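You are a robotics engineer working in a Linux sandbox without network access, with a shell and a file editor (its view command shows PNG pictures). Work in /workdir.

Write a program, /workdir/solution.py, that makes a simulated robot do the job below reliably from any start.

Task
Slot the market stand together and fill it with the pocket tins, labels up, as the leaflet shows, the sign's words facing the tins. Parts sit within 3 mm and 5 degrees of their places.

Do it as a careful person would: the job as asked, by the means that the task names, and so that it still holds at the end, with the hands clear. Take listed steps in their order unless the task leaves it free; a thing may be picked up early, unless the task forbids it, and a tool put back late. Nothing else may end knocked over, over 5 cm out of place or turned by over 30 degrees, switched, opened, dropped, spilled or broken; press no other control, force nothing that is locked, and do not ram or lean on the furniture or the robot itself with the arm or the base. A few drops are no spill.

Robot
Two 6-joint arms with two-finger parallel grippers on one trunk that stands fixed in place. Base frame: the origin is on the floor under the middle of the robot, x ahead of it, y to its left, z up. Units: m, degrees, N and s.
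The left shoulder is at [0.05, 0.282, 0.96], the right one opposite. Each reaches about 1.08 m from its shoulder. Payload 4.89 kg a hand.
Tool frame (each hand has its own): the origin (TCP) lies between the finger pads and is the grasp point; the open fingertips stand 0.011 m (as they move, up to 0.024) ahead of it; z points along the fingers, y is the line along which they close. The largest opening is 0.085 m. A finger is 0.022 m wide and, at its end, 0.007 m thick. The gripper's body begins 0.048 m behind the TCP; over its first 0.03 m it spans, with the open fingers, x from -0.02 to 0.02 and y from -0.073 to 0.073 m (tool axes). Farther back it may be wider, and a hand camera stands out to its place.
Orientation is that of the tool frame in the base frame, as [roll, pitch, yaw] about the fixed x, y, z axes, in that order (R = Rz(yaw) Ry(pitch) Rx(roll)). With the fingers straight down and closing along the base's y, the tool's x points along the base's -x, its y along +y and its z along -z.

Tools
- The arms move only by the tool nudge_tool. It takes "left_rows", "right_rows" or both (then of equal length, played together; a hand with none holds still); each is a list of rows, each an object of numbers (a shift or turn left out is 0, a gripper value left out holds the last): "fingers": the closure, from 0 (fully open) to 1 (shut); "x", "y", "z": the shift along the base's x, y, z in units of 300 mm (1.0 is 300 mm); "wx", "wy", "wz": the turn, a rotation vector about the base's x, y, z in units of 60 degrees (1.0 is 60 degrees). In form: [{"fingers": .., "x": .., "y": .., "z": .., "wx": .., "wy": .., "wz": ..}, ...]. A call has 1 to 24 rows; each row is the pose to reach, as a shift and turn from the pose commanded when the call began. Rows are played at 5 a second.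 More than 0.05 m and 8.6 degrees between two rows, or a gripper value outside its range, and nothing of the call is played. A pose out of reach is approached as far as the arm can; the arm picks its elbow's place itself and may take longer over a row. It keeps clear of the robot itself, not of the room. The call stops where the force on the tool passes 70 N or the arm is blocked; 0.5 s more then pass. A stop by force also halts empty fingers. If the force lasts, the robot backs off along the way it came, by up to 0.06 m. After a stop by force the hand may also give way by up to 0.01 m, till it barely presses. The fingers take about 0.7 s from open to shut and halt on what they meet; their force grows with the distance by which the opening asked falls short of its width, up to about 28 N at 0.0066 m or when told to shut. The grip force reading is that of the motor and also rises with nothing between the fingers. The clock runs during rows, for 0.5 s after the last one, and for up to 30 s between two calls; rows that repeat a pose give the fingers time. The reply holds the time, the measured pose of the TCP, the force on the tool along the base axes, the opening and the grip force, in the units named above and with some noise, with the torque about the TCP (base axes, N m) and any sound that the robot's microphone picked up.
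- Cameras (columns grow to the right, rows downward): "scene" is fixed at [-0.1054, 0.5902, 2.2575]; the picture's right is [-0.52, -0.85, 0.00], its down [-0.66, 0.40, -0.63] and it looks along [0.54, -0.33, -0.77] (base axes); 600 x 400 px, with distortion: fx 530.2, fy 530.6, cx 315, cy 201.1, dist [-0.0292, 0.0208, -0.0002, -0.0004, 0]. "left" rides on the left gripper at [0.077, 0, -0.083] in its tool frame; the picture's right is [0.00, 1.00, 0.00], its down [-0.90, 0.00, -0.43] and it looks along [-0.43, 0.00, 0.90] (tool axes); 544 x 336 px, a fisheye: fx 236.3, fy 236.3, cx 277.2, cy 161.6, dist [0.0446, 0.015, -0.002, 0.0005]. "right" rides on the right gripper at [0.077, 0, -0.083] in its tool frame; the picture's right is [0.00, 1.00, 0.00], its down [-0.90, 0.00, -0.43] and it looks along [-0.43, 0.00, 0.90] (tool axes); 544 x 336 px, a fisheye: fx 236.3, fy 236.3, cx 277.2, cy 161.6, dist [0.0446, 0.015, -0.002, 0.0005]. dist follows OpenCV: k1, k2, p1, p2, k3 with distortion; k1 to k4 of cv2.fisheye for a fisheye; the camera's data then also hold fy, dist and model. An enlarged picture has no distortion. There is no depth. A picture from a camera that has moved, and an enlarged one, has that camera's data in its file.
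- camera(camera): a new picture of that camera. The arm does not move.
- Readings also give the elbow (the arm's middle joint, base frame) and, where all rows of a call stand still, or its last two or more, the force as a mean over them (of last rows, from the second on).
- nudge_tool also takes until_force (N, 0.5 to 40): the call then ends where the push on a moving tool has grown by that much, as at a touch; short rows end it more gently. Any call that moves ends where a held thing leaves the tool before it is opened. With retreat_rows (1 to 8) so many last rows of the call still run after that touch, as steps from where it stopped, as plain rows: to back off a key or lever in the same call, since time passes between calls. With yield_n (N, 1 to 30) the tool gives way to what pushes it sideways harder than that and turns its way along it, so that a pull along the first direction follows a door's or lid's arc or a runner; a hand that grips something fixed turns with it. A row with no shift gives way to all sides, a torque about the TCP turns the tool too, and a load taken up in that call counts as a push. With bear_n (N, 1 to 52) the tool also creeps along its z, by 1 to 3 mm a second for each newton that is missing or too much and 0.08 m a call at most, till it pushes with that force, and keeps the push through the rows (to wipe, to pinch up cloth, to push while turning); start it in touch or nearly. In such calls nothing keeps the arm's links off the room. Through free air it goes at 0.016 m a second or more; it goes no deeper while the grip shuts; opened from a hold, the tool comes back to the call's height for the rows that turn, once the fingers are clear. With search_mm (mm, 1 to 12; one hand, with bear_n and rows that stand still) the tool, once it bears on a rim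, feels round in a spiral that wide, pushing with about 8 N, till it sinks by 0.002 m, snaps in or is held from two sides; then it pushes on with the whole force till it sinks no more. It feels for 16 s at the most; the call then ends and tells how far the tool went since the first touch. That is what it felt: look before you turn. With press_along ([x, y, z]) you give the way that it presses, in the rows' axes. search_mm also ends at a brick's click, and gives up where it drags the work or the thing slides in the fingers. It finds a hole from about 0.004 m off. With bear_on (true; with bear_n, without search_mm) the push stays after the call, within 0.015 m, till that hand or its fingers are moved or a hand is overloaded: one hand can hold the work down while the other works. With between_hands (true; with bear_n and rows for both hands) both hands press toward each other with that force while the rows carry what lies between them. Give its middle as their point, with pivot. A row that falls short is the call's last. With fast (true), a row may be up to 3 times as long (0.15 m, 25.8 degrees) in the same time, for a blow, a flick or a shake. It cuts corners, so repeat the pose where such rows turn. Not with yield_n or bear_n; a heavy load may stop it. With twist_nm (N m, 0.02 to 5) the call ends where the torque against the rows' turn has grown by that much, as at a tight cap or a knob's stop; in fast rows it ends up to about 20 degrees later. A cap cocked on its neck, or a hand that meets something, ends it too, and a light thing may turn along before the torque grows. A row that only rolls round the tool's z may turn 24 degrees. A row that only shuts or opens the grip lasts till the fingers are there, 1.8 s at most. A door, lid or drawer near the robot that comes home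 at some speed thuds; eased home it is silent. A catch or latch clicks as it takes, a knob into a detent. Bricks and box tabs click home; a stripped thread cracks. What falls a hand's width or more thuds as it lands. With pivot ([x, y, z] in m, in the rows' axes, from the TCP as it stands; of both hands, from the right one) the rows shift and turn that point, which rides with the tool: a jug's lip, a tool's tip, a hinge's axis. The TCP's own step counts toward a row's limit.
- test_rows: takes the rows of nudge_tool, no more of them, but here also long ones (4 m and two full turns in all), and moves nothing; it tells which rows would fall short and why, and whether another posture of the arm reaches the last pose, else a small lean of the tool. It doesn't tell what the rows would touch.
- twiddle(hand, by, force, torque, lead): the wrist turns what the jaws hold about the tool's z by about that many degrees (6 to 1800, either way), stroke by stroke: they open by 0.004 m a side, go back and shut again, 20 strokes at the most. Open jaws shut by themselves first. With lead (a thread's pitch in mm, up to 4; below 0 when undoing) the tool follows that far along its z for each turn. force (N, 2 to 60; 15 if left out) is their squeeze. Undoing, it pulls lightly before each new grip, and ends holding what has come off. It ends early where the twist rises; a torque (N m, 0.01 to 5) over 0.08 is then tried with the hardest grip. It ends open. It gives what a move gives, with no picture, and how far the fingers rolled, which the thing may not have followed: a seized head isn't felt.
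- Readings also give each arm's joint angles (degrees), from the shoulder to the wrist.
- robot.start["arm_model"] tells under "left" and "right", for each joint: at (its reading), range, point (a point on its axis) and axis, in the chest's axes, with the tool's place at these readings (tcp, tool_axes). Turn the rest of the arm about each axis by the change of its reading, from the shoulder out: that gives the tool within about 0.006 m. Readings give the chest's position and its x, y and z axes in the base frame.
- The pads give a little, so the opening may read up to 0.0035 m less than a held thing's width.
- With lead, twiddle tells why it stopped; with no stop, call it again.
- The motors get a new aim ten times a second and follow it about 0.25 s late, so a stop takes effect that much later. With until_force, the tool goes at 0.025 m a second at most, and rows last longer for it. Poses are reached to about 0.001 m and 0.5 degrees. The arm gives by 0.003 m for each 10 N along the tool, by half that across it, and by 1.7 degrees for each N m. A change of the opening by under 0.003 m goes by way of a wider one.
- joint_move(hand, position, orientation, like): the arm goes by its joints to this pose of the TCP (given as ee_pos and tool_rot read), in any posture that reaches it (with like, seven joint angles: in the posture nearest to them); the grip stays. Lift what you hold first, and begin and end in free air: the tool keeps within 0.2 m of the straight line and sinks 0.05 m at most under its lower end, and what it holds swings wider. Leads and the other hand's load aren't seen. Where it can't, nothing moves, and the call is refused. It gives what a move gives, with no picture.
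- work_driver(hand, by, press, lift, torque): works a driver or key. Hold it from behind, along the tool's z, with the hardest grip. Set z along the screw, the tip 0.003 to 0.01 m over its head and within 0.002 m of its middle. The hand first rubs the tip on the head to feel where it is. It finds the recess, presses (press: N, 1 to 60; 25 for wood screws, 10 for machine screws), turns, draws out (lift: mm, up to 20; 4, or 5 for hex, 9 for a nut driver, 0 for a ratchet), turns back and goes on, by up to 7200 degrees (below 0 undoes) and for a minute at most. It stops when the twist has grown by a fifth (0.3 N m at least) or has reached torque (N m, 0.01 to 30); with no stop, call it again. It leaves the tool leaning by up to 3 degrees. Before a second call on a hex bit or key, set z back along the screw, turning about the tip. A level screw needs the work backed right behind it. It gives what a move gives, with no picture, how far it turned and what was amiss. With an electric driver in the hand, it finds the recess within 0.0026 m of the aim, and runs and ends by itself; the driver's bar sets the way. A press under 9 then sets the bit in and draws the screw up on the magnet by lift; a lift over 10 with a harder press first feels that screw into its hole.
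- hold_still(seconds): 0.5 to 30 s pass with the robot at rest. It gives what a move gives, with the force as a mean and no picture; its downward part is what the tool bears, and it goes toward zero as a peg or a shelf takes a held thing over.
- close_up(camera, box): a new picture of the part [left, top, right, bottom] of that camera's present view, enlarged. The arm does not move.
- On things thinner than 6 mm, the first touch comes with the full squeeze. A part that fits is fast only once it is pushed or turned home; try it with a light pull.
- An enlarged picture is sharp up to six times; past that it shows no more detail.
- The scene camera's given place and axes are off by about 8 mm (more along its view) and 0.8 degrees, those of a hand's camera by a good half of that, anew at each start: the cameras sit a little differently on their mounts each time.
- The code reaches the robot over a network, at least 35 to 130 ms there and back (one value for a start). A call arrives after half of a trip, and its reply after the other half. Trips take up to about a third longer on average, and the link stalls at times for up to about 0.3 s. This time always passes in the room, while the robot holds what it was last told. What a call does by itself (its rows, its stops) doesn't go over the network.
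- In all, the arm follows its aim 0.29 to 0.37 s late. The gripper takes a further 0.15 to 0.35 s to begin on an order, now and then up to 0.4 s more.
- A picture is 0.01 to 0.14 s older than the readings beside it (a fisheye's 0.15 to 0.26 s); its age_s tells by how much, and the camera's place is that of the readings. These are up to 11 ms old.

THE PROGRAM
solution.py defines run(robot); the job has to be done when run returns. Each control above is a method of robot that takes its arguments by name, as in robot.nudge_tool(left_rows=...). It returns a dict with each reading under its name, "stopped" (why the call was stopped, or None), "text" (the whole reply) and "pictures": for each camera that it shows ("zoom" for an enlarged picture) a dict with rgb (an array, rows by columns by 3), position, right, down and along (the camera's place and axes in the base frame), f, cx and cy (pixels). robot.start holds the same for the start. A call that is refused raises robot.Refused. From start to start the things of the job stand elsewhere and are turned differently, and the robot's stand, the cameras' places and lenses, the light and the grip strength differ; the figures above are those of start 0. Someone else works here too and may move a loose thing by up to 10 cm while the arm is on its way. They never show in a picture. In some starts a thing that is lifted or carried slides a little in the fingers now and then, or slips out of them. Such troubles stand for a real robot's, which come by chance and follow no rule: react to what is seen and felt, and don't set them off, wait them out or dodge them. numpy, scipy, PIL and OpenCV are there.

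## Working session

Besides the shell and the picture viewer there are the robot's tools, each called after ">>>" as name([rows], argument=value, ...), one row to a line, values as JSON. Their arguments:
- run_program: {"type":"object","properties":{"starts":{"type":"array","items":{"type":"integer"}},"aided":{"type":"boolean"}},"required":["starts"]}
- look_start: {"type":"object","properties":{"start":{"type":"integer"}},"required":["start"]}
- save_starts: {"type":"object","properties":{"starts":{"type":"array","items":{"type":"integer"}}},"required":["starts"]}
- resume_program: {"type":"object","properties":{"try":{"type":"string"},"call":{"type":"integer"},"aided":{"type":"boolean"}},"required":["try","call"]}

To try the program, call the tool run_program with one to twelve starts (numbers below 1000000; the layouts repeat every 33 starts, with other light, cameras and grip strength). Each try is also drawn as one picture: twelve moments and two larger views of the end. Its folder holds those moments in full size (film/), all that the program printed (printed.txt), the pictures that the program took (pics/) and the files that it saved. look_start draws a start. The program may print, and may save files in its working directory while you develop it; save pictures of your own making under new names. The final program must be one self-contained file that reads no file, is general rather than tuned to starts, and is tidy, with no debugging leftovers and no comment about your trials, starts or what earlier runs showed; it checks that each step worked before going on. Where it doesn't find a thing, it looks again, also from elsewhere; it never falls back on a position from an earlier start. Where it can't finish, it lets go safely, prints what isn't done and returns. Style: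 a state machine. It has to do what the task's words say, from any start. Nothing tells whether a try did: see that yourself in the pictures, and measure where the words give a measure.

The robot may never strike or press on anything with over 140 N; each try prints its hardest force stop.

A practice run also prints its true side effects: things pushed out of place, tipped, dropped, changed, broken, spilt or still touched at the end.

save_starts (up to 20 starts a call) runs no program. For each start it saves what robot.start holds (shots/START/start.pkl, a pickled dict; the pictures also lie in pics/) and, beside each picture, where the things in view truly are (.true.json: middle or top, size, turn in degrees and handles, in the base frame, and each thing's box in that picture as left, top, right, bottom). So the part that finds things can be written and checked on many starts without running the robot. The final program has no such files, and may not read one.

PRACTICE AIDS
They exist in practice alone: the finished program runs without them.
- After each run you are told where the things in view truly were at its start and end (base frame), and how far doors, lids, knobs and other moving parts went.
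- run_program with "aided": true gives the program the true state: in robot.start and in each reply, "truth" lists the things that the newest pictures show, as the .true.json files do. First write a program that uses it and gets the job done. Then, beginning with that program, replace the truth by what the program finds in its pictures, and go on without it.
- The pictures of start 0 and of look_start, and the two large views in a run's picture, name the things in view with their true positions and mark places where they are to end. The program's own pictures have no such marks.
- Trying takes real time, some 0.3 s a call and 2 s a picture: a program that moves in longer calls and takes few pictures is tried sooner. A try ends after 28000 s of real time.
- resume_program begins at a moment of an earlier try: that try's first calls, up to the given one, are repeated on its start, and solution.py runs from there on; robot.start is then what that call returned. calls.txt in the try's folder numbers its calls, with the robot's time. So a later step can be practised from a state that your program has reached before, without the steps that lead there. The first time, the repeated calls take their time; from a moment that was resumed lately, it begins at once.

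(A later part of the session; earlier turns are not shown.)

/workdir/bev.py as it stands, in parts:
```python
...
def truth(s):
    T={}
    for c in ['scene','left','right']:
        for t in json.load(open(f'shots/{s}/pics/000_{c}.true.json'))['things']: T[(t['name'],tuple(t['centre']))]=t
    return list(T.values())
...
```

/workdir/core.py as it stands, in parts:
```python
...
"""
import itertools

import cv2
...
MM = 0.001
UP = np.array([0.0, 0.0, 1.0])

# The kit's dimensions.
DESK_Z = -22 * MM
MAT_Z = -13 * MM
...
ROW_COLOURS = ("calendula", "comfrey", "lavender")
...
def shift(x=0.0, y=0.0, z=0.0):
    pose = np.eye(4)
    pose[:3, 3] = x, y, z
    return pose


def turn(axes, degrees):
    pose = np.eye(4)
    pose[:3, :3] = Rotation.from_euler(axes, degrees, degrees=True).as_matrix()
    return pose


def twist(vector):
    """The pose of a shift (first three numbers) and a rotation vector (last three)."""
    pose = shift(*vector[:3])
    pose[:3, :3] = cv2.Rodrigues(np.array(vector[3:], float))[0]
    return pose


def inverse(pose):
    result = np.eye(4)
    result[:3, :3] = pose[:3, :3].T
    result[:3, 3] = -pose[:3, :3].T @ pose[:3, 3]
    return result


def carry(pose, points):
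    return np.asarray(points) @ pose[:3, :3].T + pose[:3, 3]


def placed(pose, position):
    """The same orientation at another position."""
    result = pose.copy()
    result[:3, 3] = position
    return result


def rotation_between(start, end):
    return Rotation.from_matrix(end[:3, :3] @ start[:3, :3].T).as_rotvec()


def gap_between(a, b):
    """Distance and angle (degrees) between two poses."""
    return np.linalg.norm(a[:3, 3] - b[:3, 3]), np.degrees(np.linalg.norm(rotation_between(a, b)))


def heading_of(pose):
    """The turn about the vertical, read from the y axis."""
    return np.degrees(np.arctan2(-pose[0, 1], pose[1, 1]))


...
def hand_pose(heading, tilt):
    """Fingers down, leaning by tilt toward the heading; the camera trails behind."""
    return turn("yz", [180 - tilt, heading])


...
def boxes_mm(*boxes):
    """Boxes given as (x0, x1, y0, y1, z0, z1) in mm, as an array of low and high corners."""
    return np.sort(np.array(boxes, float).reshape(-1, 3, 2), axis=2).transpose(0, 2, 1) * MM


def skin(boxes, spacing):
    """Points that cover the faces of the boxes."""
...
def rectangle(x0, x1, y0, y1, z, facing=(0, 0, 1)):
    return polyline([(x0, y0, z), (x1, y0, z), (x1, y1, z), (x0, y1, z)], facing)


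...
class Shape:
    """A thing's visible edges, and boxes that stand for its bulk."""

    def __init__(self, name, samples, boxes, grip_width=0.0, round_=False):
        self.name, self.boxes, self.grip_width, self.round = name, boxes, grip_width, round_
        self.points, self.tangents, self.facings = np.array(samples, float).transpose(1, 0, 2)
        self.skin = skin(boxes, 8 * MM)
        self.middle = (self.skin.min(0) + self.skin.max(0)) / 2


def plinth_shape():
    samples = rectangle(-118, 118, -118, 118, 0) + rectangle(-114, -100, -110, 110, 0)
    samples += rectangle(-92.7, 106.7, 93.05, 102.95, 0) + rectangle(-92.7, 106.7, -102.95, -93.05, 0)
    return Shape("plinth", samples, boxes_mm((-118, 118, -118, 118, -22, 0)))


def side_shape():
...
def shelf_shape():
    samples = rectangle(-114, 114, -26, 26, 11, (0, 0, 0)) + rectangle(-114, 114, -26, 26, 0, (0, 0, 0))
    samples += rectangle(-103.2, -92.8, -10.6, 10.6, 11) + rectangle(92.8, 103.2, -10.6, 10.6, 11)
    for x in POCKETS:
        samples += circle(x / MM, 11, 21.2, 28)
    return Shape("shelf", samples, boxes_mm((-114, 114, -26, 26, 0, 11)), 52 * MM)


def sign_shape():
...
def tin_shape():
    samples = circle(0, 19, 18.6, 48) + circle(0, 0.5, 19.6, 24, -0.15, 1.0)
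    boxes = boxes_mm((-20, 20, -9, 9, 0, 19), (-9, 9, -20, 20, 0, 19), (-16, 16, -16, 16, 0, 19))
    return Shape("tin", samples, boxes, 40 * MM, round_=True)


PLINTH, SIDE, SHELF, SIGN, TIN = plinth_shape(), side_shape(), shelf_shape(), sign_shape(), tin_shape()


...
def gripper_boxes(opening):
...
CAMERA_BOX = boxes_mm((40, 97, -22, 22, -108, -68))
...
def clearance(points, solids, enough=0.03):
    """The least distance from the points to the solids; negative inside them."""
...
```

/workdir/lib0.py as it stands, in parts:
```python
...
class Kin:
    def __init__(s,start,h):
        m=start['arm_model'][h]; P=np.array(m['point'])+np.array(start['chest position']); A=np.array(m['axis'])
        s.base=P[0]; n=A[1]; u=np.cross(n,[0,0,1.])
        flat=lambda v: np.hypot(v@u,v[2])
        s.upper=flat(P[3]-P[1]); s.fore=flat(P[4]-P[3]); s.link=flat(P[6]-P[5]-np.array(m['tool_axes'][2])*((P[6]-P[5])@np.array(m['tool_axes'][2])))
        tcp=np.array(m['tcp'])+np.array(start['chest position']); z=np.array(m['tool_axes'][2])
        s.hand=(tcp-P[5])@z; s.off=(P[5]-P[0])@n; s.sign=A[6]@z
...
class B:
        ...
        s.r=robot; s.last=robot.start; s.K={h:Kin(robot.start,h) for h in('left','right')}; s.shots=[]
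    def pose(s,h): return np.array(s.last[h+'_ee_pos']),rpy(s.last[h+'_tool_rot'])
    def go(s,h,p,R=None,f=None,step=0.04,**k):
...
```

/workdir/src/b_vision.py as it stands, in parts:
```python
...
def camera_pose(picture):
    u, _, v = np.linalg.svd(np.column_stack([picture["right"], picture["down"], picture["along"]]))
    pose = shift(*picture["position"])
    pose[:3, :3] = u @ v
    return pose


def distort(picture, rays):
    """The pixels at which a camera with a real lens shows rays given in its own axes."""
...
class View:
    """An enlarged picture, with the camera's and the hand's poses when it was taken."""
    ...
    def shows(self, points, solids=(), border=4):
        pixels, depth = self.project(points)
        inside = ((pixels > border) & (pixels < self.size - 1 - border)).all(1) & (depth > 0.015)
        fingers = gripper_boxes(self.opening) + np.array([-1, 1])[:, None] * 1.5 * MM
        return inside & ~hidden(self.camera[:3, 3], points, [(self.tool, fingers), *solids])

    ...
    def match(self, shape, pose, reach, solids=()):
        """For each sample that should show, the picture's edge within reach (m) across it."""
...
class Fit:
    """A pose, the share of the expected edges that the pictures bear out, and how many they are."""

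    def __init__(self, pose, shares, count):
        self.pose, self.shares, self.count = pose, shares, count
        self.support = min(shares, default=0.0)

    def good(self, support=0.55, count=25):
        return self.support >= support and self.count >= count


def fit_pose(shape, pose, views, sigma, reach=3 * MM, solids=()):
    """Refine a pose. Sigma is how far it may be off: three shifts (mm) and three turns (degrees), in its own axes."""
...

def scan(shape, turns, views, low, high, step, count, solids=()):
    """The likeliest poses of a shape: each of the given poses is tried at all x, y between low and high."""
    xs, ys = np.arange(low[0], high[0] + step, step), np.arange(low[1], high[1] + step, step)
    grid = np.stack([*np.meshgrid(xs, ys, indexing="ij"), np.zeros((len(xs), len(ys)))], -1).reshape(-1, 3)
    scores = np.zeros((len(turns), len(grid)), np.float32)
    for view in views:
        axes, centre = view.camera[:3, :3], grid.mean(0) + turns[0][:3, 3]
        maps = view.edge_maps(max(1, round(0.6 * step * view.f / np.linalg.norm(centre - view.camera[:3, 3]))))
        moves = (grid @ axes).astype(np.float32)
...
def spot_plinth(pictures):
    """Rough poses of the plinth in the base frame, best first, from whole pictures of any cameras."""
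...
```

View /workdir/pics/m.png

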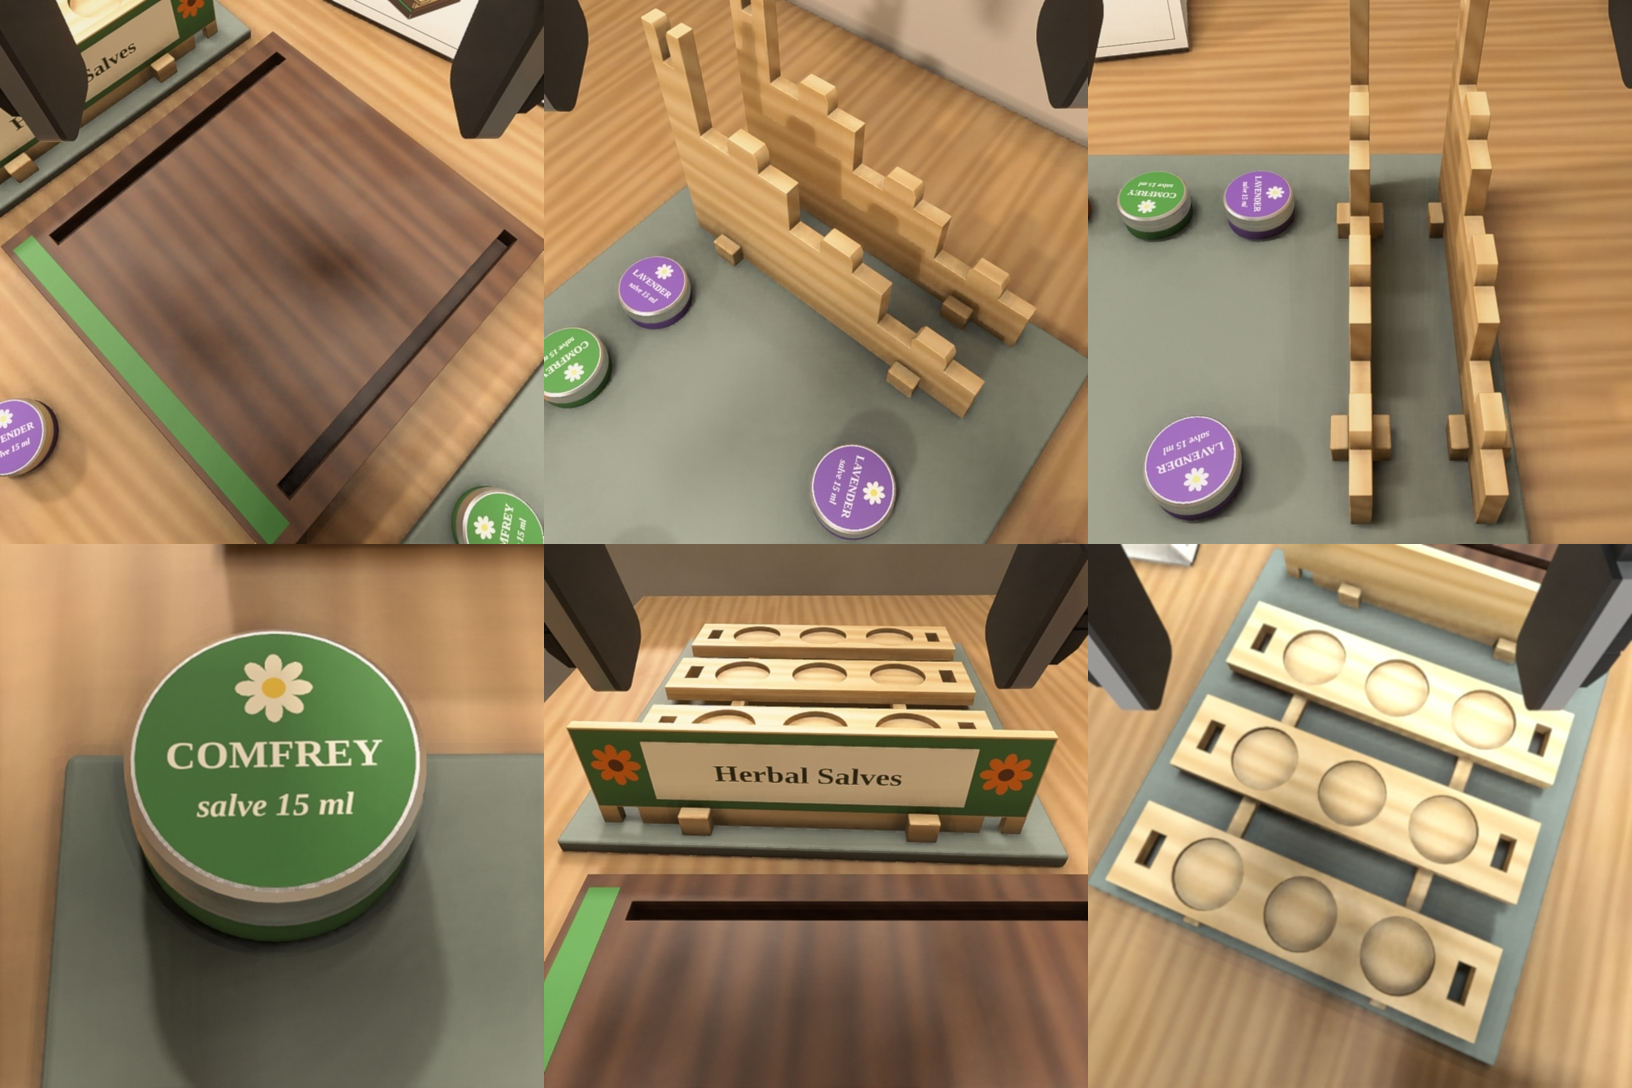

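```bash
cd /workdir && cat > src/c_arm.py <<'E'
# ---------------------------------------------------------------- the arms

LINK_RADIUS = 0.062
ROWS_PER_CALL = 21


class Halted(Exception):
    """A move through free air was stopped."""


@functools.lru_cache(maxsize=None)
def hand_points(opening_mm):
    boxes = np.vstack([gripper_boxes(opening_mm * MM), CAMERA_BOX])
    fine = boxes[:, 1, 2] > -0.01
    return np.vstack([skin(boxes[fine], 5 * MM), skin(boxes[~fine], 13 * MM)])


def steps(start, end, length=0.04, angle=7.5):
    """Poses along the straight way from start (left out) to end."""
    distance, degrees = gap_between(start, end)
    count = max(1, int(np.ceil(max(distance / length, degrees / angle))))
    move, rotation = end[:3, 3] - start[:3, 3], rotation_between(start, end)
    return [placed(twist(np.r_[0, 0, 0, part * rotation]) @ start, start[:3, 3] + part * move)
            for part in np.arange(1, count + 1) / count]


class Arm:
    """One arm with its hand's camera. Each arm keeps its own measure of where the desk frame is."""

    def __init__(self, robot, name):
        def length(vector, axis):
            return np.linalg.norm(np.cross(vector, axis))

        self.robot, self.name, self.reading = robot, name, robot.start
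        model, chest = robot.start["arm_model"][name], np.array(robot.start["chest position"])
        joints, tcp = np.array(model["point"]), np.array(model["tcp"])
        across, fingers = np.array(model["axis"][1]), np.array(model["tool_axes"][2])
        self.base = chest + joints[0]
        self.upper, self.fore = length(joints[3] - joints[1], across), length(joints[4] - joints[3], across)
        self.link, self.hand = length(joints[6] - joints[5], fingers), (tcp - joints[5]) @ fingers
        self.offset = (joints[5] - joints[0]) @ across
        self.lens = {key: value for key, value in robot.start["pictures"][name].items() if key != "rgb"}
        self.lens_size = np.array(np.shape(robot.start["pictures"][name]["rgb"])[1::-1])
        self.aim = self.measured()
        self.mount = inverse(self.aim) @ camera_pose(self.lens)
        self.eye, self.desk, self.calibrated = self.mount, np.eye(4), False

    # What the arm reads.

    def read(self, key):
        return np.array(self.reading[f"{self.name}_{key}"], float)

    def measured(self):
        return placed(turn("xyz", self.read("tool_rot")), self.read("ee_pos"))

    @property
    def pose(self):
        return inverse(self.desk) @ self.measured()

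    @property
    def target(self):
        """The pose that the arm was last told to take."""
        return inverse(self.desk) @ self.aim

    @property
    def opening(self):
        return float(np.clip(self.read("grip_width"), 0, FULL_OPENING))

    @property
    def force(self):
        return self.read("force") @ self.desk[:3, :3]

    # Where the arm can go.

    def outward(self, position):
        """The level direction from the arm's base to a position."""
        direction = (position - carry(inverse(self.desk), self.base)) * (1, 1, 0)
        return direction / np.linalg.norm(direction)

    def bearing(self, position):
        x, y, _ = self.outward(position)
        return np.degrees(np.arctan2(y, x))

    def posture(self, pose):
        """The reach left to spare at a pose (below zero if it can't be taken), and points along the links."""
        x, y, z, position = (self.desk @ pose)[:3].T
        wrist = position - self.hand * z - self.base
        radius = max(np.hypot(*wrist[:2]), 0.2)
        angle = np.arctan2(wrist[1], wrist[0]) - np.arcsin(self.offset / radius)
        across = np.array([-np.sin(angle), np.cos(angle), 0])
        link = np.cross(z, across)
        bend = np.linalg.norm(link) + 1e-9
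        link /= bend
        end = wrist - self.link * link - self.offset * across
        span = np.linalg.norm(end)
        spare = self.upper + self.fore - span
        if spare < 0 or span < 0.25 or bend < 0.3 or abs(np.arctan2(link @ y, -link @ x)) > np.radians(168):
            return min(spare, -MM), None
        along = (self.upper ** 2 - self.fore ** 2 + span ** 2) / (2 * span)
        elbow = (along * end + np.sqrt(self.upper ** 2 - along ** 2) * np.cross(end, across)) / span
        links = np.vstack([np.linspace(elbow, end, 6), np.linspace(end, wrist - self.link * link, 3)[1:], wrist])
        return spare, carry(inverse(self.desk), links + self.base)

    def room(self, pose, opening, solids, load=None):
        """The spare reach and the clearance of the hand, its load (points in the tool frame) and the links."""
        spare, links = self.posture(pose)
        if spare < SPARE_REACH:
            return spare, -1.0
        points = hand_points(round(opening / MM))
        points = points if load is None else np.vstack([points, load])
        return spare, min(clearance(carry(pose, points), solids), clearance(links, solids, 0.1) - LINK_RADIUS)

    def route(self, goal, solids, load=None, margin=0.018):
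        """Corners of a clear way to the goal, the lowest that is found; None if there is none."""
        start = self.target
        ends = [(end[:3, 3], self.room(end, self.opening, solids, load)[1]) for end in (start, goal)]

        def clear(a, b):
            for pose in steps(a, b, 0.015, 5)[::-1]:
                needed = min(margin, *(free - 1.5 * MM + 0.2 * np.linalg.norm(pose[:3, 3] - at) for at, free in ends))
                spare, free = self.room(pose, self.opening, solids, load)
                if spare < SPARE_REACH or free < needed:
                    return False
            return True

        def raised(pose, height, pull):
            return shift(*(max(height - pose[2, 3], 0) * UP - pull * self.outward(pose[:3, 3]))) @ pose

        if ends[1][1] < 0:
            return None
        if clear(start, goal):
            return [goal]
        lowest = min(start[2, 3], goal[2, 3])
        for height in lowest + np.array([0.03, 0.06, 0.09, 0.12, 0.16, 0.2, 0.25, 0.3]):
            pulls = (0, 0.03, 0.07, 0.14)
            firsts = [p for p in (raised(start, height, pull) for pull in pulls) if clear(start, p)]
            lasts = [p for p in (raised(goal, height, pull) for pull in pulls) if firsts and clear(goal, p)]
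            for first, last in itertools.product(firsts, lasts):
                if clear(first, last):
                    return [first, last, goal]
            for first, last in itertools.product(firsts[-1:], lasts[-1:]):
                middle = (first[:3, 3] + last[:3, 3]) / 2
                neutral = placed(hand_pose(self.bearing(middle), 20), middle)
                if clear(first, neutral) and clear(neutral, last):
                    return [first, neutral, last, goal]
        return None

    def vantage(self, point, heading, tilt, distance, solids):
        """A free pose from which the camera looks at a point, as near as may be to the one asked for."""
        aside = np.cross(self.outward(point), UP)
        for farther, swing, lean in sorted(itertools.product((0, 0.04, 0.08, 0.13), (0, -20, 20, -40, 40), range(0, 50, 7)),
                                           key=lambda o: 250 * o[0] + 0.6 * abs(o[1]) + o[2]):
            pose = twist(np.r_[0, 0, 0, np.radians(lean) * aside]) @ hand_pose(heading + swing, tilt)
            pose = placed(pose, point - carry(pose @ self.eye, (0, 0, distance + farther)))
            spare, free = self.room(pose, FULL_OPENING, solids)
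            if spare > 0.015 and free > 0.02 and (pose @ self.eye)[2, 2] < -0.4:
                return pose
        return None

    # Moving.

    def play(self, poses, opening=None, **options):
        """Play poses as rows; gives the reason if the move was stopped."""
        for first in range(0, len(poses), ROWS_PER_CALL):
            aims = [self.desk @ pose for pose in poses[first:first + ROWS_PER_CALL]]
            grip = {} if opening is None else {"fingers": float(np.clip(1 - opening / FULL_OPENING, 0, 1))}
            rows = [np.r_[(aim - self.aim)[:3, 3] / 0.3, np.degrees(rotation_between(self.aim, aim)) / 60] for aim in aims]
            rows = [dict(zip(("x", "y", "z", "wx", "wy", "wz"), row.tolist()), **grip) for row in rows]
            self.reading = self.robot.nudge_tool(**{f"{self.name}_rows": rows}, **options)
            self.aim = self.measured() if self.reading["stopped"] else aims[-1]
            if self.reading["stopped"]:
                return self.reading["stopped"]
        return None

    def follow(self, corners, opening=None, length=0.04):
        """Go through free air by these corners and come to rest."""
        poses = [self.target]
        for corner in corners:
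            poses += steps(poses[-1], corner, length)
            poses.append(corner)
        stopped = self.play(poses[1:] + [corners[-1]], opening)
        if stopped:
            raise Halted(stopped)
        self.aim = steps(self.aim, self.measured(), 1, 90)[0] if gap_between(self.aim, self.measured())[0] > 3 * MM else self.aim

    def set_fingers(self, opening):
        return self.play([self.target] * 3, opening)

    # Looking.

    def look(self, points):
        """An enlarged picture that holds these points."""
        local = carry(inverse(self.pose @ self.eye), points)
        flat = np.clip(local[:, :2] / np.maximum(local[:, 2:], 0.02), -1.3, 1.3)
        half = np.clip(np.ptp(flat, axis=0).max() / 2 + 0.04, 0.2, 1.1)
        u, v = np.clip((flat.min(0) + flat.max(0)) / 2, (half - 1.4, -0.6), (1.4 - half, 0.6))
        corners = distort(self.lens, np.array([[u - half, v, 1], [u + half, v, 1]]))
        box = [corners[0, 0], corners[:, 1].mean() - 8, corners[1, 0], corners[:, 1].mean() + 8]
        picture = self.robot.close_up(camera=self.name, box=[int(round(b)) for b in box])["pictures"]["zoom"]
        return View(picture, inverse(self.desk) @ camera_pose(picture) @ inverse(self.mount), self.eye, self.opening)

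    def calibrate(self, sightings):
        """Find the camera's true seat and the desk frame from (view, plinth's pose in it) pairs."""
        matches = []
        for view, pose in sightings:
            index, found, normals, strength, _ = view.match(PLINTH, pose, 0.8 * MM)
            seen = strength > 0
            matches.append((view, PLINTH.points[index[seen]], found[seen], normals[seen]))

        def changes(x):
            return self.mount @ twist(x[:6]), twist(np.r_[x[6:9], 0, 0, x[9]])

        def errors(x):
            eye, plinth = changes(x)
            parts = [x[:6] / ([0.02] * 3 + [0.02] * 3)]
            for view, points, found, normals in matches:
                local = carry(inverse(view.tool @ eye) @ plinth, points)
                parts.append(np.sum((view.centre + view.f * local[:, :2] / local[:, 2:] - found) * normals, 1))
            return np.concatenate(parts)

        rough = least_squares(errors, np.zeros(10), x_scale=0.01).x
        result = least_squares(errors, rough, x_scale=0.01, loss="cauchy", f_scale=0.4)
        self.calibrated = np.median(np.abs(result.fun)) < 0.6
        log(self.name, "calibration", result.x[:3] * 1e3, np.degrees(result.x[3:6]), "residual %.2f" % np.median(np.abs(result.fun)))  #dev
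        if self.calibrated:
            self.eye, plinth = changes(result.x)
            self.desk = self.desk @ plinth


E
python3 - <<'E'
import re
p='/workdir/src/a_geometry.py'; s=open(p).read()
s=s.replace("import itertools\n","import enum\nimport functools\nimport itertools\n")
s=s.replace("UP = np.array([0.0, 0.0, 1.0])\n","UP = np.array([0.0, 0.0, 1.0])\nFULL_OPENING = 0.085\nSPARE_REACH = 4 * MM\n")
s=s.replace("PLINTH, SIDE, SHELF, SIGN, TIN = plinth_shape(), side_shape(), shelf_shape(), sign_shape(), tin_shape()\n",
'''def mat_shape(name, x0, x1, y0, y1):
    return Shape(name, rectangle(x0, x1, y0, y1, 0), boxes_mm((x0, x1, y0, y1, -9, 0)))


PLINTH, SIDE, SHELF, SIGN, TIN = plinth_shape(), side_shape(), shelf_shape(), sign_shape(), tin_shape()
''')
open(p,'w').write(s+"\n\n" if not s.endswith("\n\n\n") else s)
p='/workdir/src/b_vision.py'; s=open(p).read()
s=s.replace("def scan(shape, turns, views, low, high, step, count, solids=()):","def scan(shape, turns, views, low, high, step, count):")
open(p,'w').write(s.rstrip("\n")+"\n\n\n")
p='/workdir/src/a_geometry.py'; s=open(p).read(); open(p,'w').write(s.rstrip("\n")+"\n\n\n")
E
cat > src/d_world.py <<'E'
# ---------------------------------------------------------------- what stands on the desk

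ROOM = (np.eye(4), boxes_mm((-240, 560, -610, 620, -60, -22),  # the desk
                            (-700, 560, -700, -625, -60, 900),  # the wall beside it
                            (-700, 560, 620, 900, -60, 150),  # the counter on its other side
                            (195, 560, -300, 250, -22, 40), (210, 560, -300, 250, -22, 270)))  # the leaflet
UNSEEN = (np.eye(4), boxes_mm((-240, 200, -610, 620, -22, 140)))
LOW_THINGS = (np.eye(4), boxes_mm((-240, 200, -610, 620, -22, 8)))
OTHER_HAND = boxes_mm((-60, 100, -80, 80, -320, 20), (-80, 170, -80, 80, -320, -170))
RACK = boxes_mm((-78, -52, -14, 14, 0, 13), (52, 78, -14, 14, 0, 13))
RAILS = boxes_mm((-64, -51, -45, 45, -8, 0), (51, 64, -45, 45, -8, 0))
SPOTS = [(-0.03, -0.40), (-0.03, -0.20), (-0.10, 0.03), (0.0, 0.28)]
MORE_SPOTS = [(-0.14, -0.48), (0.08, -0.48), (0.08, -0.25), (-0.14, -0.25), (-0.14, 0.0), (0.05, 0.0),
              (-0.12, 0.22), (0.08, 0.22), (0.0, 0.42)]
REST_Z = {SIDE: MAT_Z, SHELF: MAT_Z + 8 * MM, SIGN: MAT_Z}


class Thing:
    def __init__(self, shape, pose, colour=None):
        self.shape, self.pose, self.colour = shape, pose, colour
        self.place = None

    @property
    def solid(self):
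        return self.pose, self.shape.boxes

    @property
    def middle(self):
        return carry(self.pose, self.shape.middle)

    def outline(self, margin=0.0):
        """The corners of a box round the thing."""
        low, high = self.shape.skin.min(0) - margin, self.shape.skin.max(0) + margin
        return carry(self.pose, list(itertools.product(*zip(low, high))))


def label_of(pose, view, solids=()):
    """Which salve the label at this pose stands for; None if no printed label is seen there."""
    x, y = np.mgrid[-16:17:1.0, -16:17:1.0].reshape(2, -1)
    points = carry(pose, np.c_[x, y, np.full_like(x, 19)][np.hypot(x, y) < 16.5] * MM)
    points = points[view.shows(points, solids)]
    if len(points) < 300:
        return None
    colours = view.colours(points)
    r, g, b = np.median(colours, axis=0)
    darkest = colours[:, np.argmin((r, g, b))]
    printed = (np.percentile(darkest, 96) - np.median(darkest)) / max(r, g, b)
    log("label", pose[:3, 3] * 1e3, (r, g, b), "printed %.2f" % printed, level=2)  #dev
    if printed < 0.1:
        return None
    return "lavender" if b > g else "comfrey" if g > r else "calendula"


class Desk:
    """The things that have been seen, and the fixtures that hold them."""

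    def __init__(self):
        self.plinth = Thing(PLINTH, np.eye(4))
        self.things, self.fixtures = [], []

    def solids(self, *without):
        return [thing.solid for thing in [self.plinth, *self.things] if thing not in without]

    def loose(self, shape, colour=None):
        return [t for t in self.things if t.shape is shape and not t.place and colour in (None, t.colour)]

    def count(self, shape, colour=None):
        return sum(t.shape is shape and colour in (None, t.colour) for t in self.things)

    def missing(self):
        wanted = [(SIDE, None, 2), (SHELF, None, 3), (SIGN, None, 1)] + [(TIN, c, 3) for c in ROW_COLOURS]
        return {shape for shape, colour, number in wanted if self.count(shape, colour) < number}

    def is_free(self, shape, pose):
        """Whether a thing could be at this pose without being inside a known one."""
        core = shape.middle + 0.8 * (shape.skin - shape.middle)
        return clearance(carry(pose, core), self.solids()) > 0

    def notice(self, shape, view, spot, radius, headings=range(-12, 13, 3)):
        """Add the things of this shape that a view shows near a spot."""
        low, high = np.maximum(spot[:2] - radius, (-0.24, -0.6)), np.minimum(spot[:2] + radius, (0.2, 0.6))
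        if shape is TIN:
            turns, sigma = [shift(z=z) for z in (DESK_Z, MAT_Z)], (5, 5, 4, 8, 8, 0)
            guesses = scan(shape, turns, [view], low, high, 2.5 * MM, 24)
        else:
            turns, sigma = [shift(z=REST_Z[shape]) @ turn("z", a) for a in headings], (5, 5, 3, 0.5, 0.3, 3)
            guesses = scan(shape, turns, [view], low, high, 4 * MM, 8)
        for _ in range(2):
            fits = [fit_pose(shape, guess, [view], sigma, 4 * MM, self.solids()) for guess in guesses
                    if self.is_free(shape, guess)]
            known = len(self.things)
            for fit in sorted(fits, key=lambda fit: -fit.count):
                log("candidate", shape.name, ps(fit.pose), "%.2f" % fit.support, fit.count, level=2)  #dev
                if not fit.good(0.62, 30 if shape is TIN else 100) or not self.is_free(shape, fit.pose):
                    continue
                colour = label_of(fit.pose, view, self.solids()) if shape is TIN else None
                if colour or shape is not TIN:
                    self.things.append(Thing(shape, fit.pose, colour))
                    log("found", shape.name, colour or "", ps(fit.pose), "%.2f" % fit.support, fit.count)  #dev
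            if len(self.things) == known or shape is TIN:
                break


E
cat > src/e_job.py <<'E'
# ---------------------------------------------------------------- the job

class State(enum.Enum):
    FIND_PLINTH = enum.auto()
    CALIBRATE = enum.auto()
    SURVEY = enum.auto()
    CHOOSE = enum.auto()
    GIVE_UP = enum.auto()
    DONE = enum.auto()


class Job:
    def __init__(self, robot):
        self.robot = robot
        self.arms = [Arm(robot, name) for name in ("left", "right")]
        self.desk = Desk()
        self.surveys = 0
        self.state = State.FIND_PLINTH

    def step(self):
        self.state = getattr(self, self.state.name.lower())()

    # Getting about.

    def other(self, arm):
        return self.arms[1 - self.arms.index(arm)]

    def obstacles(self, arm, *without):
        solids = [ROOM, (self.other(arm).pose, OTHER_HAND), *self.desk.fixtures, *self.desk.solids(*without)]
        return solids if self.surveys else solids + [UNSEEN]

    def travel(self, arm, goal, opening=None):
        corners = goal is not None and arm.route(goal, self.obstacles(arm))
        if corners:
            arm.follow(corners, opening)
        return bool(corners)

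    def park(self, arm):
        position = arm.base + (0.38, 0.6 * arm.offset, 0.14)
        goal = inverse(arm.desk) @ placed(hand_pose(0, 0), position)
        return gap_between(arm.pose, goal)[0] < 0.01 or self.travel(arm, goal, FULL_OPENING)

    def view(self, arm, point, swing, tilt, distance, radius):
        """Look at the surroundings of a point, from a side given by swing."""
        self.park(self.other(arm))
        pose = arm.vantage(point, arm.bearing(point) + swing, tilt, distance, self.obstacles(arm))
        if not self.travel(arm, pose, FULL_OPENING):
            return None
        axes = (arm.pose @ arm.eye)[:3, :2].T
        return arm.look(point + radius * np.vstack([axes, -axes]))

    def nearest_arms(self, point):
        return sorted(self.arms, key=lambda arm: np.linalg.norm(carry(arm.desk, point) - arm.base))

    def sight_plinth(self, arm, swing, tilt, distance, slack):
        view = self.view(arm, np.zeros(3), swing, tilt, distance, 0.165 + slack / 2)
        if view is None:
            return None
        heights = np.arange(-slack, slack + MM, 0.012)
        guesses = [guess for z in heights for guess in
                   scan(PLINTH, [shift(z=z) @ turn("z", a) for a in (-5, -2.5, 0, 2.5, 5)], [view],
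                        (-slack - 0.01,) * 2, (slack + 0.01,) * 2, 4 * MM, 1)]
        fits = [fit_pose(PLINTH, guess, [view], (10, 10, 20, 1, 1, 3), 5 * MM) for guess in guesses]
        fit = max(fits, key=lambda fit: fit.count, default=None)
        log(arm.name, "plinth", fit and (ps(fit.pose), round(fit.support, 2), fit.count))  #dev
        return (view, fit.pose) if fit and fit.good(0.6, 120) else None

    # The states.

    def find_plinth(self):
        pictures = list(self.robot.start["pictures"].values())
        for _ in range(3):
            for rough in spot_plinth(pictures):
                for arm in self.arms:
                    arm.desk = rough
                sighting = self.sight_plinth(self.nearest_arms(np.zeros(3))[0], 0, 0, 0.44, 0.072)
                if sighting:
                    for arm in self.arms:
                        arm.desk = rough @ placed(turn("z", heading_of(sighting[1])), sighting[1][:3, 3])
                    return State.CALIBRATE
            for arm in self.arms:
                self.park(arm)
            pictures = [self.robot.camera(camera=name)["pictures"][name] for name in ("scene", "left", "right")]
        return State.GIVE_UP

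    def calibrate(self):
        for arm in self.nearest_arms(np.zeros(3)):
            if np.linalg.norm(arm.desk[:2, 3] - arm.base[:2]) > 1.03:
                continue
            sightings = []
            for swing, tilt, distance in [(-55, 0, 0.32), (0, -18, 0.3), (55, 0, 0.32), (0, 22, 0.34),
                                          (-30, 15, 0.36), (30, 15, 0.36), (0, 0, 0.3)]:
                sighting = self.sight_plinth(arm, swing, tilt, distance, 0.024)
                sightings += [sighting] if sighting else []
                if len(sightings) >= 4:
                    arm.calibrate(sightings)
                if arm.calibrated:
                    break
            log(arm.name, "desk", ps(arm.desk))  #dev
        return State.SURVEY if any(arm.calibrated for arm in self.arms) else State.GIVE_UP

    def survey(self):
        for spot in SPOTS[::-1] if self.arms[0].pose[0, 3] > self.arms[1].pose[0, 3] else SPOTS:
            point = np.array([*spot, MAT_Z])
            arm = next(arm for arm in self.nearest_arms(point) if arm.calibrated)
            view = self.view(arm, point, 0, -5, 0.37, 0.23)
            for shape in (SIDE, SIGN, SHELF, TIN):
                if view and shape in self.desk.missing():
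                    self.desk.notice(shape, view, point, 0.26 if shape is TIN else 0.16)
        self.surveys += 1
        return State.DONE


def run(robot):
    job = Job(robot)
    while job.state not in (State.DONE, State.GIVE_UP):
        job.step()
E
cat > hook.py <<'E'


# ======== development hooks
import pickle, time, sys, os, base64, zlib
np.set_printoptions(precision=1, suppress=True, linewidth=220)
LOG = []; VERBOSE = 0; CALLS = []; SNAPS = []
def ps(T): return '%s %s' % ((T[:3, 3] * 1e3).round(1), Rotation.from_matrix(T[:3, :3]).as_euler('xyz', degrees=True).round(1))
def log(*a, level=1):
    t = next((c[2]['time_s'] for c in CALLS[::-1] if 'time_s' in c[2]), 0)
    line = '%d %.0fs ' % (len(CALLS) - 1, t) + ' '.join(str(x) for x in a)
    LOG.append((level, line))
    if level <= VERBOSE: print(line)
def slim(r):
    r = dict(r)
    if 'pictures' in r: r['pictures'] = {k: {a: b for a, b in p.items() if a != 'rgb'} for k, p in r['pictures'].items()}
    return r
class Recorder:
    def __init__(s, robot): s.r = robot; s.start = robot.start; s.Refused = robot.Refused; CALLS.append(('start', {}, slim(robot.start)))
    def __getattr__(s, name):
        def call(**k):
            r = getattr(s.r, name)(**k); CALLS.append((name, k, slim(r)))
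            if r.get('stopped'): log('stopped:', r['stopped'], level=2)
            if 'sound' in r.get('text', ''): log('SOUND', [l for l in r['text'].split('\n') if 'sound' in l], level=1)
            return r
        return call
def snapshot(job):
    r = job.robot; job.robot = None
    for a in job.arms: a.robot = None
    class P(pickle.Pickler):
        def persistent_id(s, o):
            if isinstance(o, Shape): return ('shape', o.name)
            if isinstance(o, State): return ('state', o.name)
            if isinstance(o, type) and o.__name__ in globals() and globals()[o.__name__] is o and o.__module__ == Job.__module__: return ('class', o.__name__)
        def reducer_override(s, o):
            if isinstance(o, View): return (int, ())
            return NotImplemented
    import io; f = io.BytesIO(); P(f, 2).dump(job)
    job.robot = r
    for a in job.arms: a.robot = r
    return f.getvalue()
def restore(data, robot):
    class U(pickle.Unpickler):
        def persistent_load(s, i):
            if i[0] == 'shape': return next(v for v in globals().values() if isinstance(v, Shape) and v.name == i[1])
            return State[i[1]] if i[0] == 'state' else globals()[i[1]]
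    import io; job = U(io.BytesIO(data)).load(); job.robot = robot
    for a in job.arms: a.robot = robot
    return job
RESUME = None
def experiment(job): pass
def run(robot):
    robot = Recorder(robot); t0 = time.process_time()
    try:
        job = restore(zlib.decompress(base64.b64decode(RESUME)), robot) if RESUME else Job(robot)
        globals()['JOB'] = job
        while job.state is not State.DONE:
            try: SNAPS.append((len(CALLS) - 1, job.state.name, snapshot(job)))
            except Exception as e: log('no snapshot', repr(e), level=0)
            log('==', job.state.name, level=1)
            job.step()
        SNAPS.append((len(CALLS) - 1, job.state.name, snapshot(job)))
        experiment(job)
    finally:
        log('cpu %.0f s' % (time.process_time() - t0), level=0)
        if not hasattr(robot.r, 'offline'):
            pickle.dump(dict(calls=CALLS, snaps=SNAPS, resume=RESUME), open('record.pkl', 'wb'))
            open('log.txt', 'w').write('\n'.join('%d|%s' % l for l in LOG) + '\n')
E
cat > exp1.py <<'E'
def experiment(job):
    print(os.getcwd(), os.path.exists('/workdir/mk.sh'), os.cpu_count())
    L, R = job.arms
    if not (L.calibrated and R.calibrated): return
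    job.park(R); job.park(L)
    # one hand looks at the other
    base = lambda arm, T: inverse(arm.desk) @ T
    R.follow([base(R, placed(hand_pose(0, 0), (0.55, -0.12, 1.05)))], 0.04)
    for hd, tl, ro in ((-90, 62, 0), (-55, 55, 0)):
        p = hand_pose(hd, tl); p = placed(p, np.array([0.52, -0.12, 1.13]) - carry(p @ L.eye, (0, 0, 0.36)))
        print(L.posture(base(L, p))[0])
        if L.posture(base(L, p))[0] > 0.01:
            L.follow([base(L, p)]); v = L.look(carry(R.pose, [[.12, .08, .03], [-.08, -.08, -.25], [.12, -.08, -.25], [-.08, .08, .03]]))
    R.follow([base(R, placed(hand_pose(-90, 0), (0.55, -0.12, 1.05)))])
    v = L.look(carry(R.pose, [[.12, .08, .03], [-.08, -.08, -.25], [.12, -.08, -.25], [-.08, .08, .03]]))
E
cat > mk.sh <<'E'
#!/bin/bash
# mk.sh [dev file ...] : build solution.py from src, with development hooks appended; mk.sh final : without them
cd /workdir; cat src/[a-z]_*.py > core.py; cat core.py hook.py > dev.py
if [ "$1" == final ]; then grep -v '#dev$' core.py > solution.py; else cat dev.py "$@" > solution.py; fi
python3 -m py_compile solution.py
E
./mk.sh exp1.py
cat > t_dry.py <<'E'
# dry run of the motion planning with a robot that just goes where it is told
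from dev import *
import dev,sys
from bev import truth
class Fake:
    offline=True; Refused=RuntimeError
    def __init__(s,n):
        s.start=pickle.load(open(f'shots/{n}/start.pkl','rb')); s.r=dict(s.start); s.rows=0
    def nudge_tool(s,**k):
        for h in('left','right'):
            rows=k.get(h+'_rows')
            if rows:
                prev=np.zeros(6)
                for r in rows:
                    v=np.array([r[a] for a in('x','y','z','wx','wy','wz')]); assert np.linalg.norm((v-prev)[:3])*.3<.05; prev=v
                T=placed(turn('xyz',s.r[h+'_tool_rot']),s.r[h+'_ee_pos']); T=placed(twist(np.r_[0,0,0,np.radians(v[3:]*60)])@T,T[:3,3]+v[:3]*.3)
                s.r=dict(s.r); s.r[h+'_ee_pos']=T[:3,3]; s.r[h+'_tool_rot']=Rotation.from_matrix(T[:3,:3]).as_euler('xyz',degrees=True); s.rows+=len(rows)
                if 'fingers' in r: s.r[h+'_grip_width']=.085*(1-r['fingers'])
        return s.r
def setup(n):
    f=Fake(n); job=Job(f); P=[t for t in truth(n) if t['name']=='stand plinth'][0]
    for a in job.arms: a.desk=shift(*P['centre'][:2],.762)@turn('z',P['yaw']+90)
    return f,job
if __name__=='__main__':
    Arm.look=lambda s,p:True
    for n in (0,5,8,14):
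        f,job=setup(n); t=time.time()
        for arm in job.nearest_arms(np.zeros(3)):
            d=np.linalg.norm(arm.desk[:2,3]-arm.base[:2]); print(n,arm.name,'%.3f'%d)
            if d>1.03: continue
            arm.calibrated=True
            for sw,tl,di in [(0,0,.44),(-55, 0, 0.32), (0, -18, 0.3), (55, 0, 0.32), (0, 22, 0.34)]:
                print('  ',job.view(arm,np.zeros(3),sw,tl,di,.1),ps(arm.pose),f.rows)
        for spot in SPOTS:
            p=np.array([*spot,MAT_Z]); arm=next(a for a in job.nearest_arms(p) if a.calibrated); print('  ',spot,arm.name,job.view(arm,p,0,-5,.37,.2),ps(arm.pose),f.rows)
        print(time.time()-t)
E
python3 t_dry.py
```

```text
0 left 0.883
   True [-99.   52.9 313.1] [180.    0.  151.7] 16
   True [ -7.4  60.1 204.8] [180.    0.   96.7] 26
   True [-34.3  18.1 190. ] [180.   -4.  151.7] 36
   True [-53.9 -27.5 204.8] [-180.     0.  -153.3] 46
   True [-130.2   69.6  180.8] [-180.    22.   151.7] 56
0 right 0.885
   True [-100.7  -53.6  313.1] [ 180.     0.  -151.5] 82
   True [-55.4  28.7 204.8] [180.    0.  153.5] 92
   True [-36.1 -18.5 190. ] [ 180.    -4.  -151.5] 102
   True [ -8.1 -61.8 204.8] [180.    0.  -96.5] 112
   True [-131.7  -70.3  180. ] [ 180.    22.  -151.5] 122
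   (-0.03, -0.4) right True [ -91.8 -400.9  243.3] [ 180.    -5.  -178.3] 133
   (-0.03, -0.2) right True [ -89.5 -216.7  243.3] [ 180.    -5.  -163.5] 140
   (-0.1, 0.03) left True [-152.2   59.5  243.2] [180.   -5.  150.2] 163
   (0.0, 0.28) left True [-59.1 290.2 243.2] [180.   -5.  169.9] 172
0.4375028610229492
5 left 0.611
   True [-91.8  64.4 313.5] [-180.     0.   144.7] 19
   True [ -0.2  60.4 205.3] [180.    0.   89.7] 29
   True [  6.8  -5.3 194.1] [180.  -18.  144.7] 39
   True [-56.7 -20.8 205.3] [ 180.     0.  -160.3] 49
   True [-120.8   84.9  181.2] [180.   22.  144.7] 59
5 right 1.119
   (-0.03, -0.4) left True [ -62.  -349.5  243.6] [180.   -5.  121.9] 73
   (-0.03, -0.2) left True [ -69.  -154.7  243.6] [180.   -5.  130.3] 80
   (-0.1, 0.03) left True [-146.8   67.3  243.6] [180.  -5. 141.] 88
   (0.0, 0.28) left True [-59.3 288.2 243.6] [180.   -5.  171.7] 96
0.22273039817810059
8 right 0.908
   True [-103.5  -45.2  313.6] [ 180.     0.  -155.8] 18
   True [-74.7  22.3 199.5] [174.3   4.  149. ] 28
   True [-57.5 -24.6 184.1] [ 180.     3.  -155.8] 38
   True [-35.2 -70.2 199.3] [-174.3    4.  -100.6] 48
   True [-136.   -59.8  180.8] [ 180.    22.  -155.8] 58
8 left 0.951
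   True [-130.5   73.1  297.5] [-180.     7.   150.5] 85
   True [-28.   72.4 199.4] [174.3   4.   95.3] 95
   True [-54.   29.8 184.2] [-180.     3.   150.5] 105
   True [-75.9 -14.5 199.5] [-174.3    4.  -154.3] 115
   True [-128.9   72.2  181.1] [-180.    22.   150.5] 125
   (-0.03, -0.4) right True [ -90.7 -396.7  243.6] [180.  -5. 178.] 151
   (-0.03, -0.2) right True [ -89.6 -211.7  243.6] [ 180.    -5.  -167.8] 158
   (-0.1, 0.03) right True [-153.7    1.7  243.6] [ 180.    -5.  -151.1] 166
   (0.0, 0.28) left True [-58.6 292.7 243.6] [-180.    -5.   167.2] 192
0.4560580253601074
14 right 0.585
   True [-94.6 -57.7 313.6] [-180.     0.  -148.4] 27
   True [-54.4  23.7 205.2] [180.    0.  156.6] 37
   True [  8.1   5.1 193.6] [-180.   -18.  -148.4] 47
   True [ -3.7 -59.2 205.2] [-180.     0.   -93.4] 57
   True [-125.   -76.6  181.6] [-180.    22.  -148.4] 67
14 left 1.130
   (-0.03, -0.4) right True [ -87.5 -388.3  243.4] [180.   -5.  168.7] 77
   (-0.03, -0.2) right True [ -87.2 -212.8  243.4] [ 180.    -5.  -167.2] 84
   (-0.1, 0.03) right True [-144.9   -7.7  243.4] [-180.    -5.  -139.8] 92
   (0.0, 0.28) right True [-38.1 235.5 243.4] [-180.    -5.  -130.4] 101
0.23422455787658691
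```

```bash
cd /workdir && python3 - <<'E'
p='src/e_job.py'; s=open(p).read()
s=s.replace('''        return State.DONE


def run(robot):
    job = Job(robot)
    while job.state not in (State.DONE, State.GIVE_UP):''','''        return State.DONE

    def give_up(self):
        print("Not done")
        return State.DONE


def run(robot):
    job = Job(robot)
    while job.state is not State.DONE:''')
open(p,'w').write(s)
E
./mk.sh exp1.py
```

```text
(no output)
```

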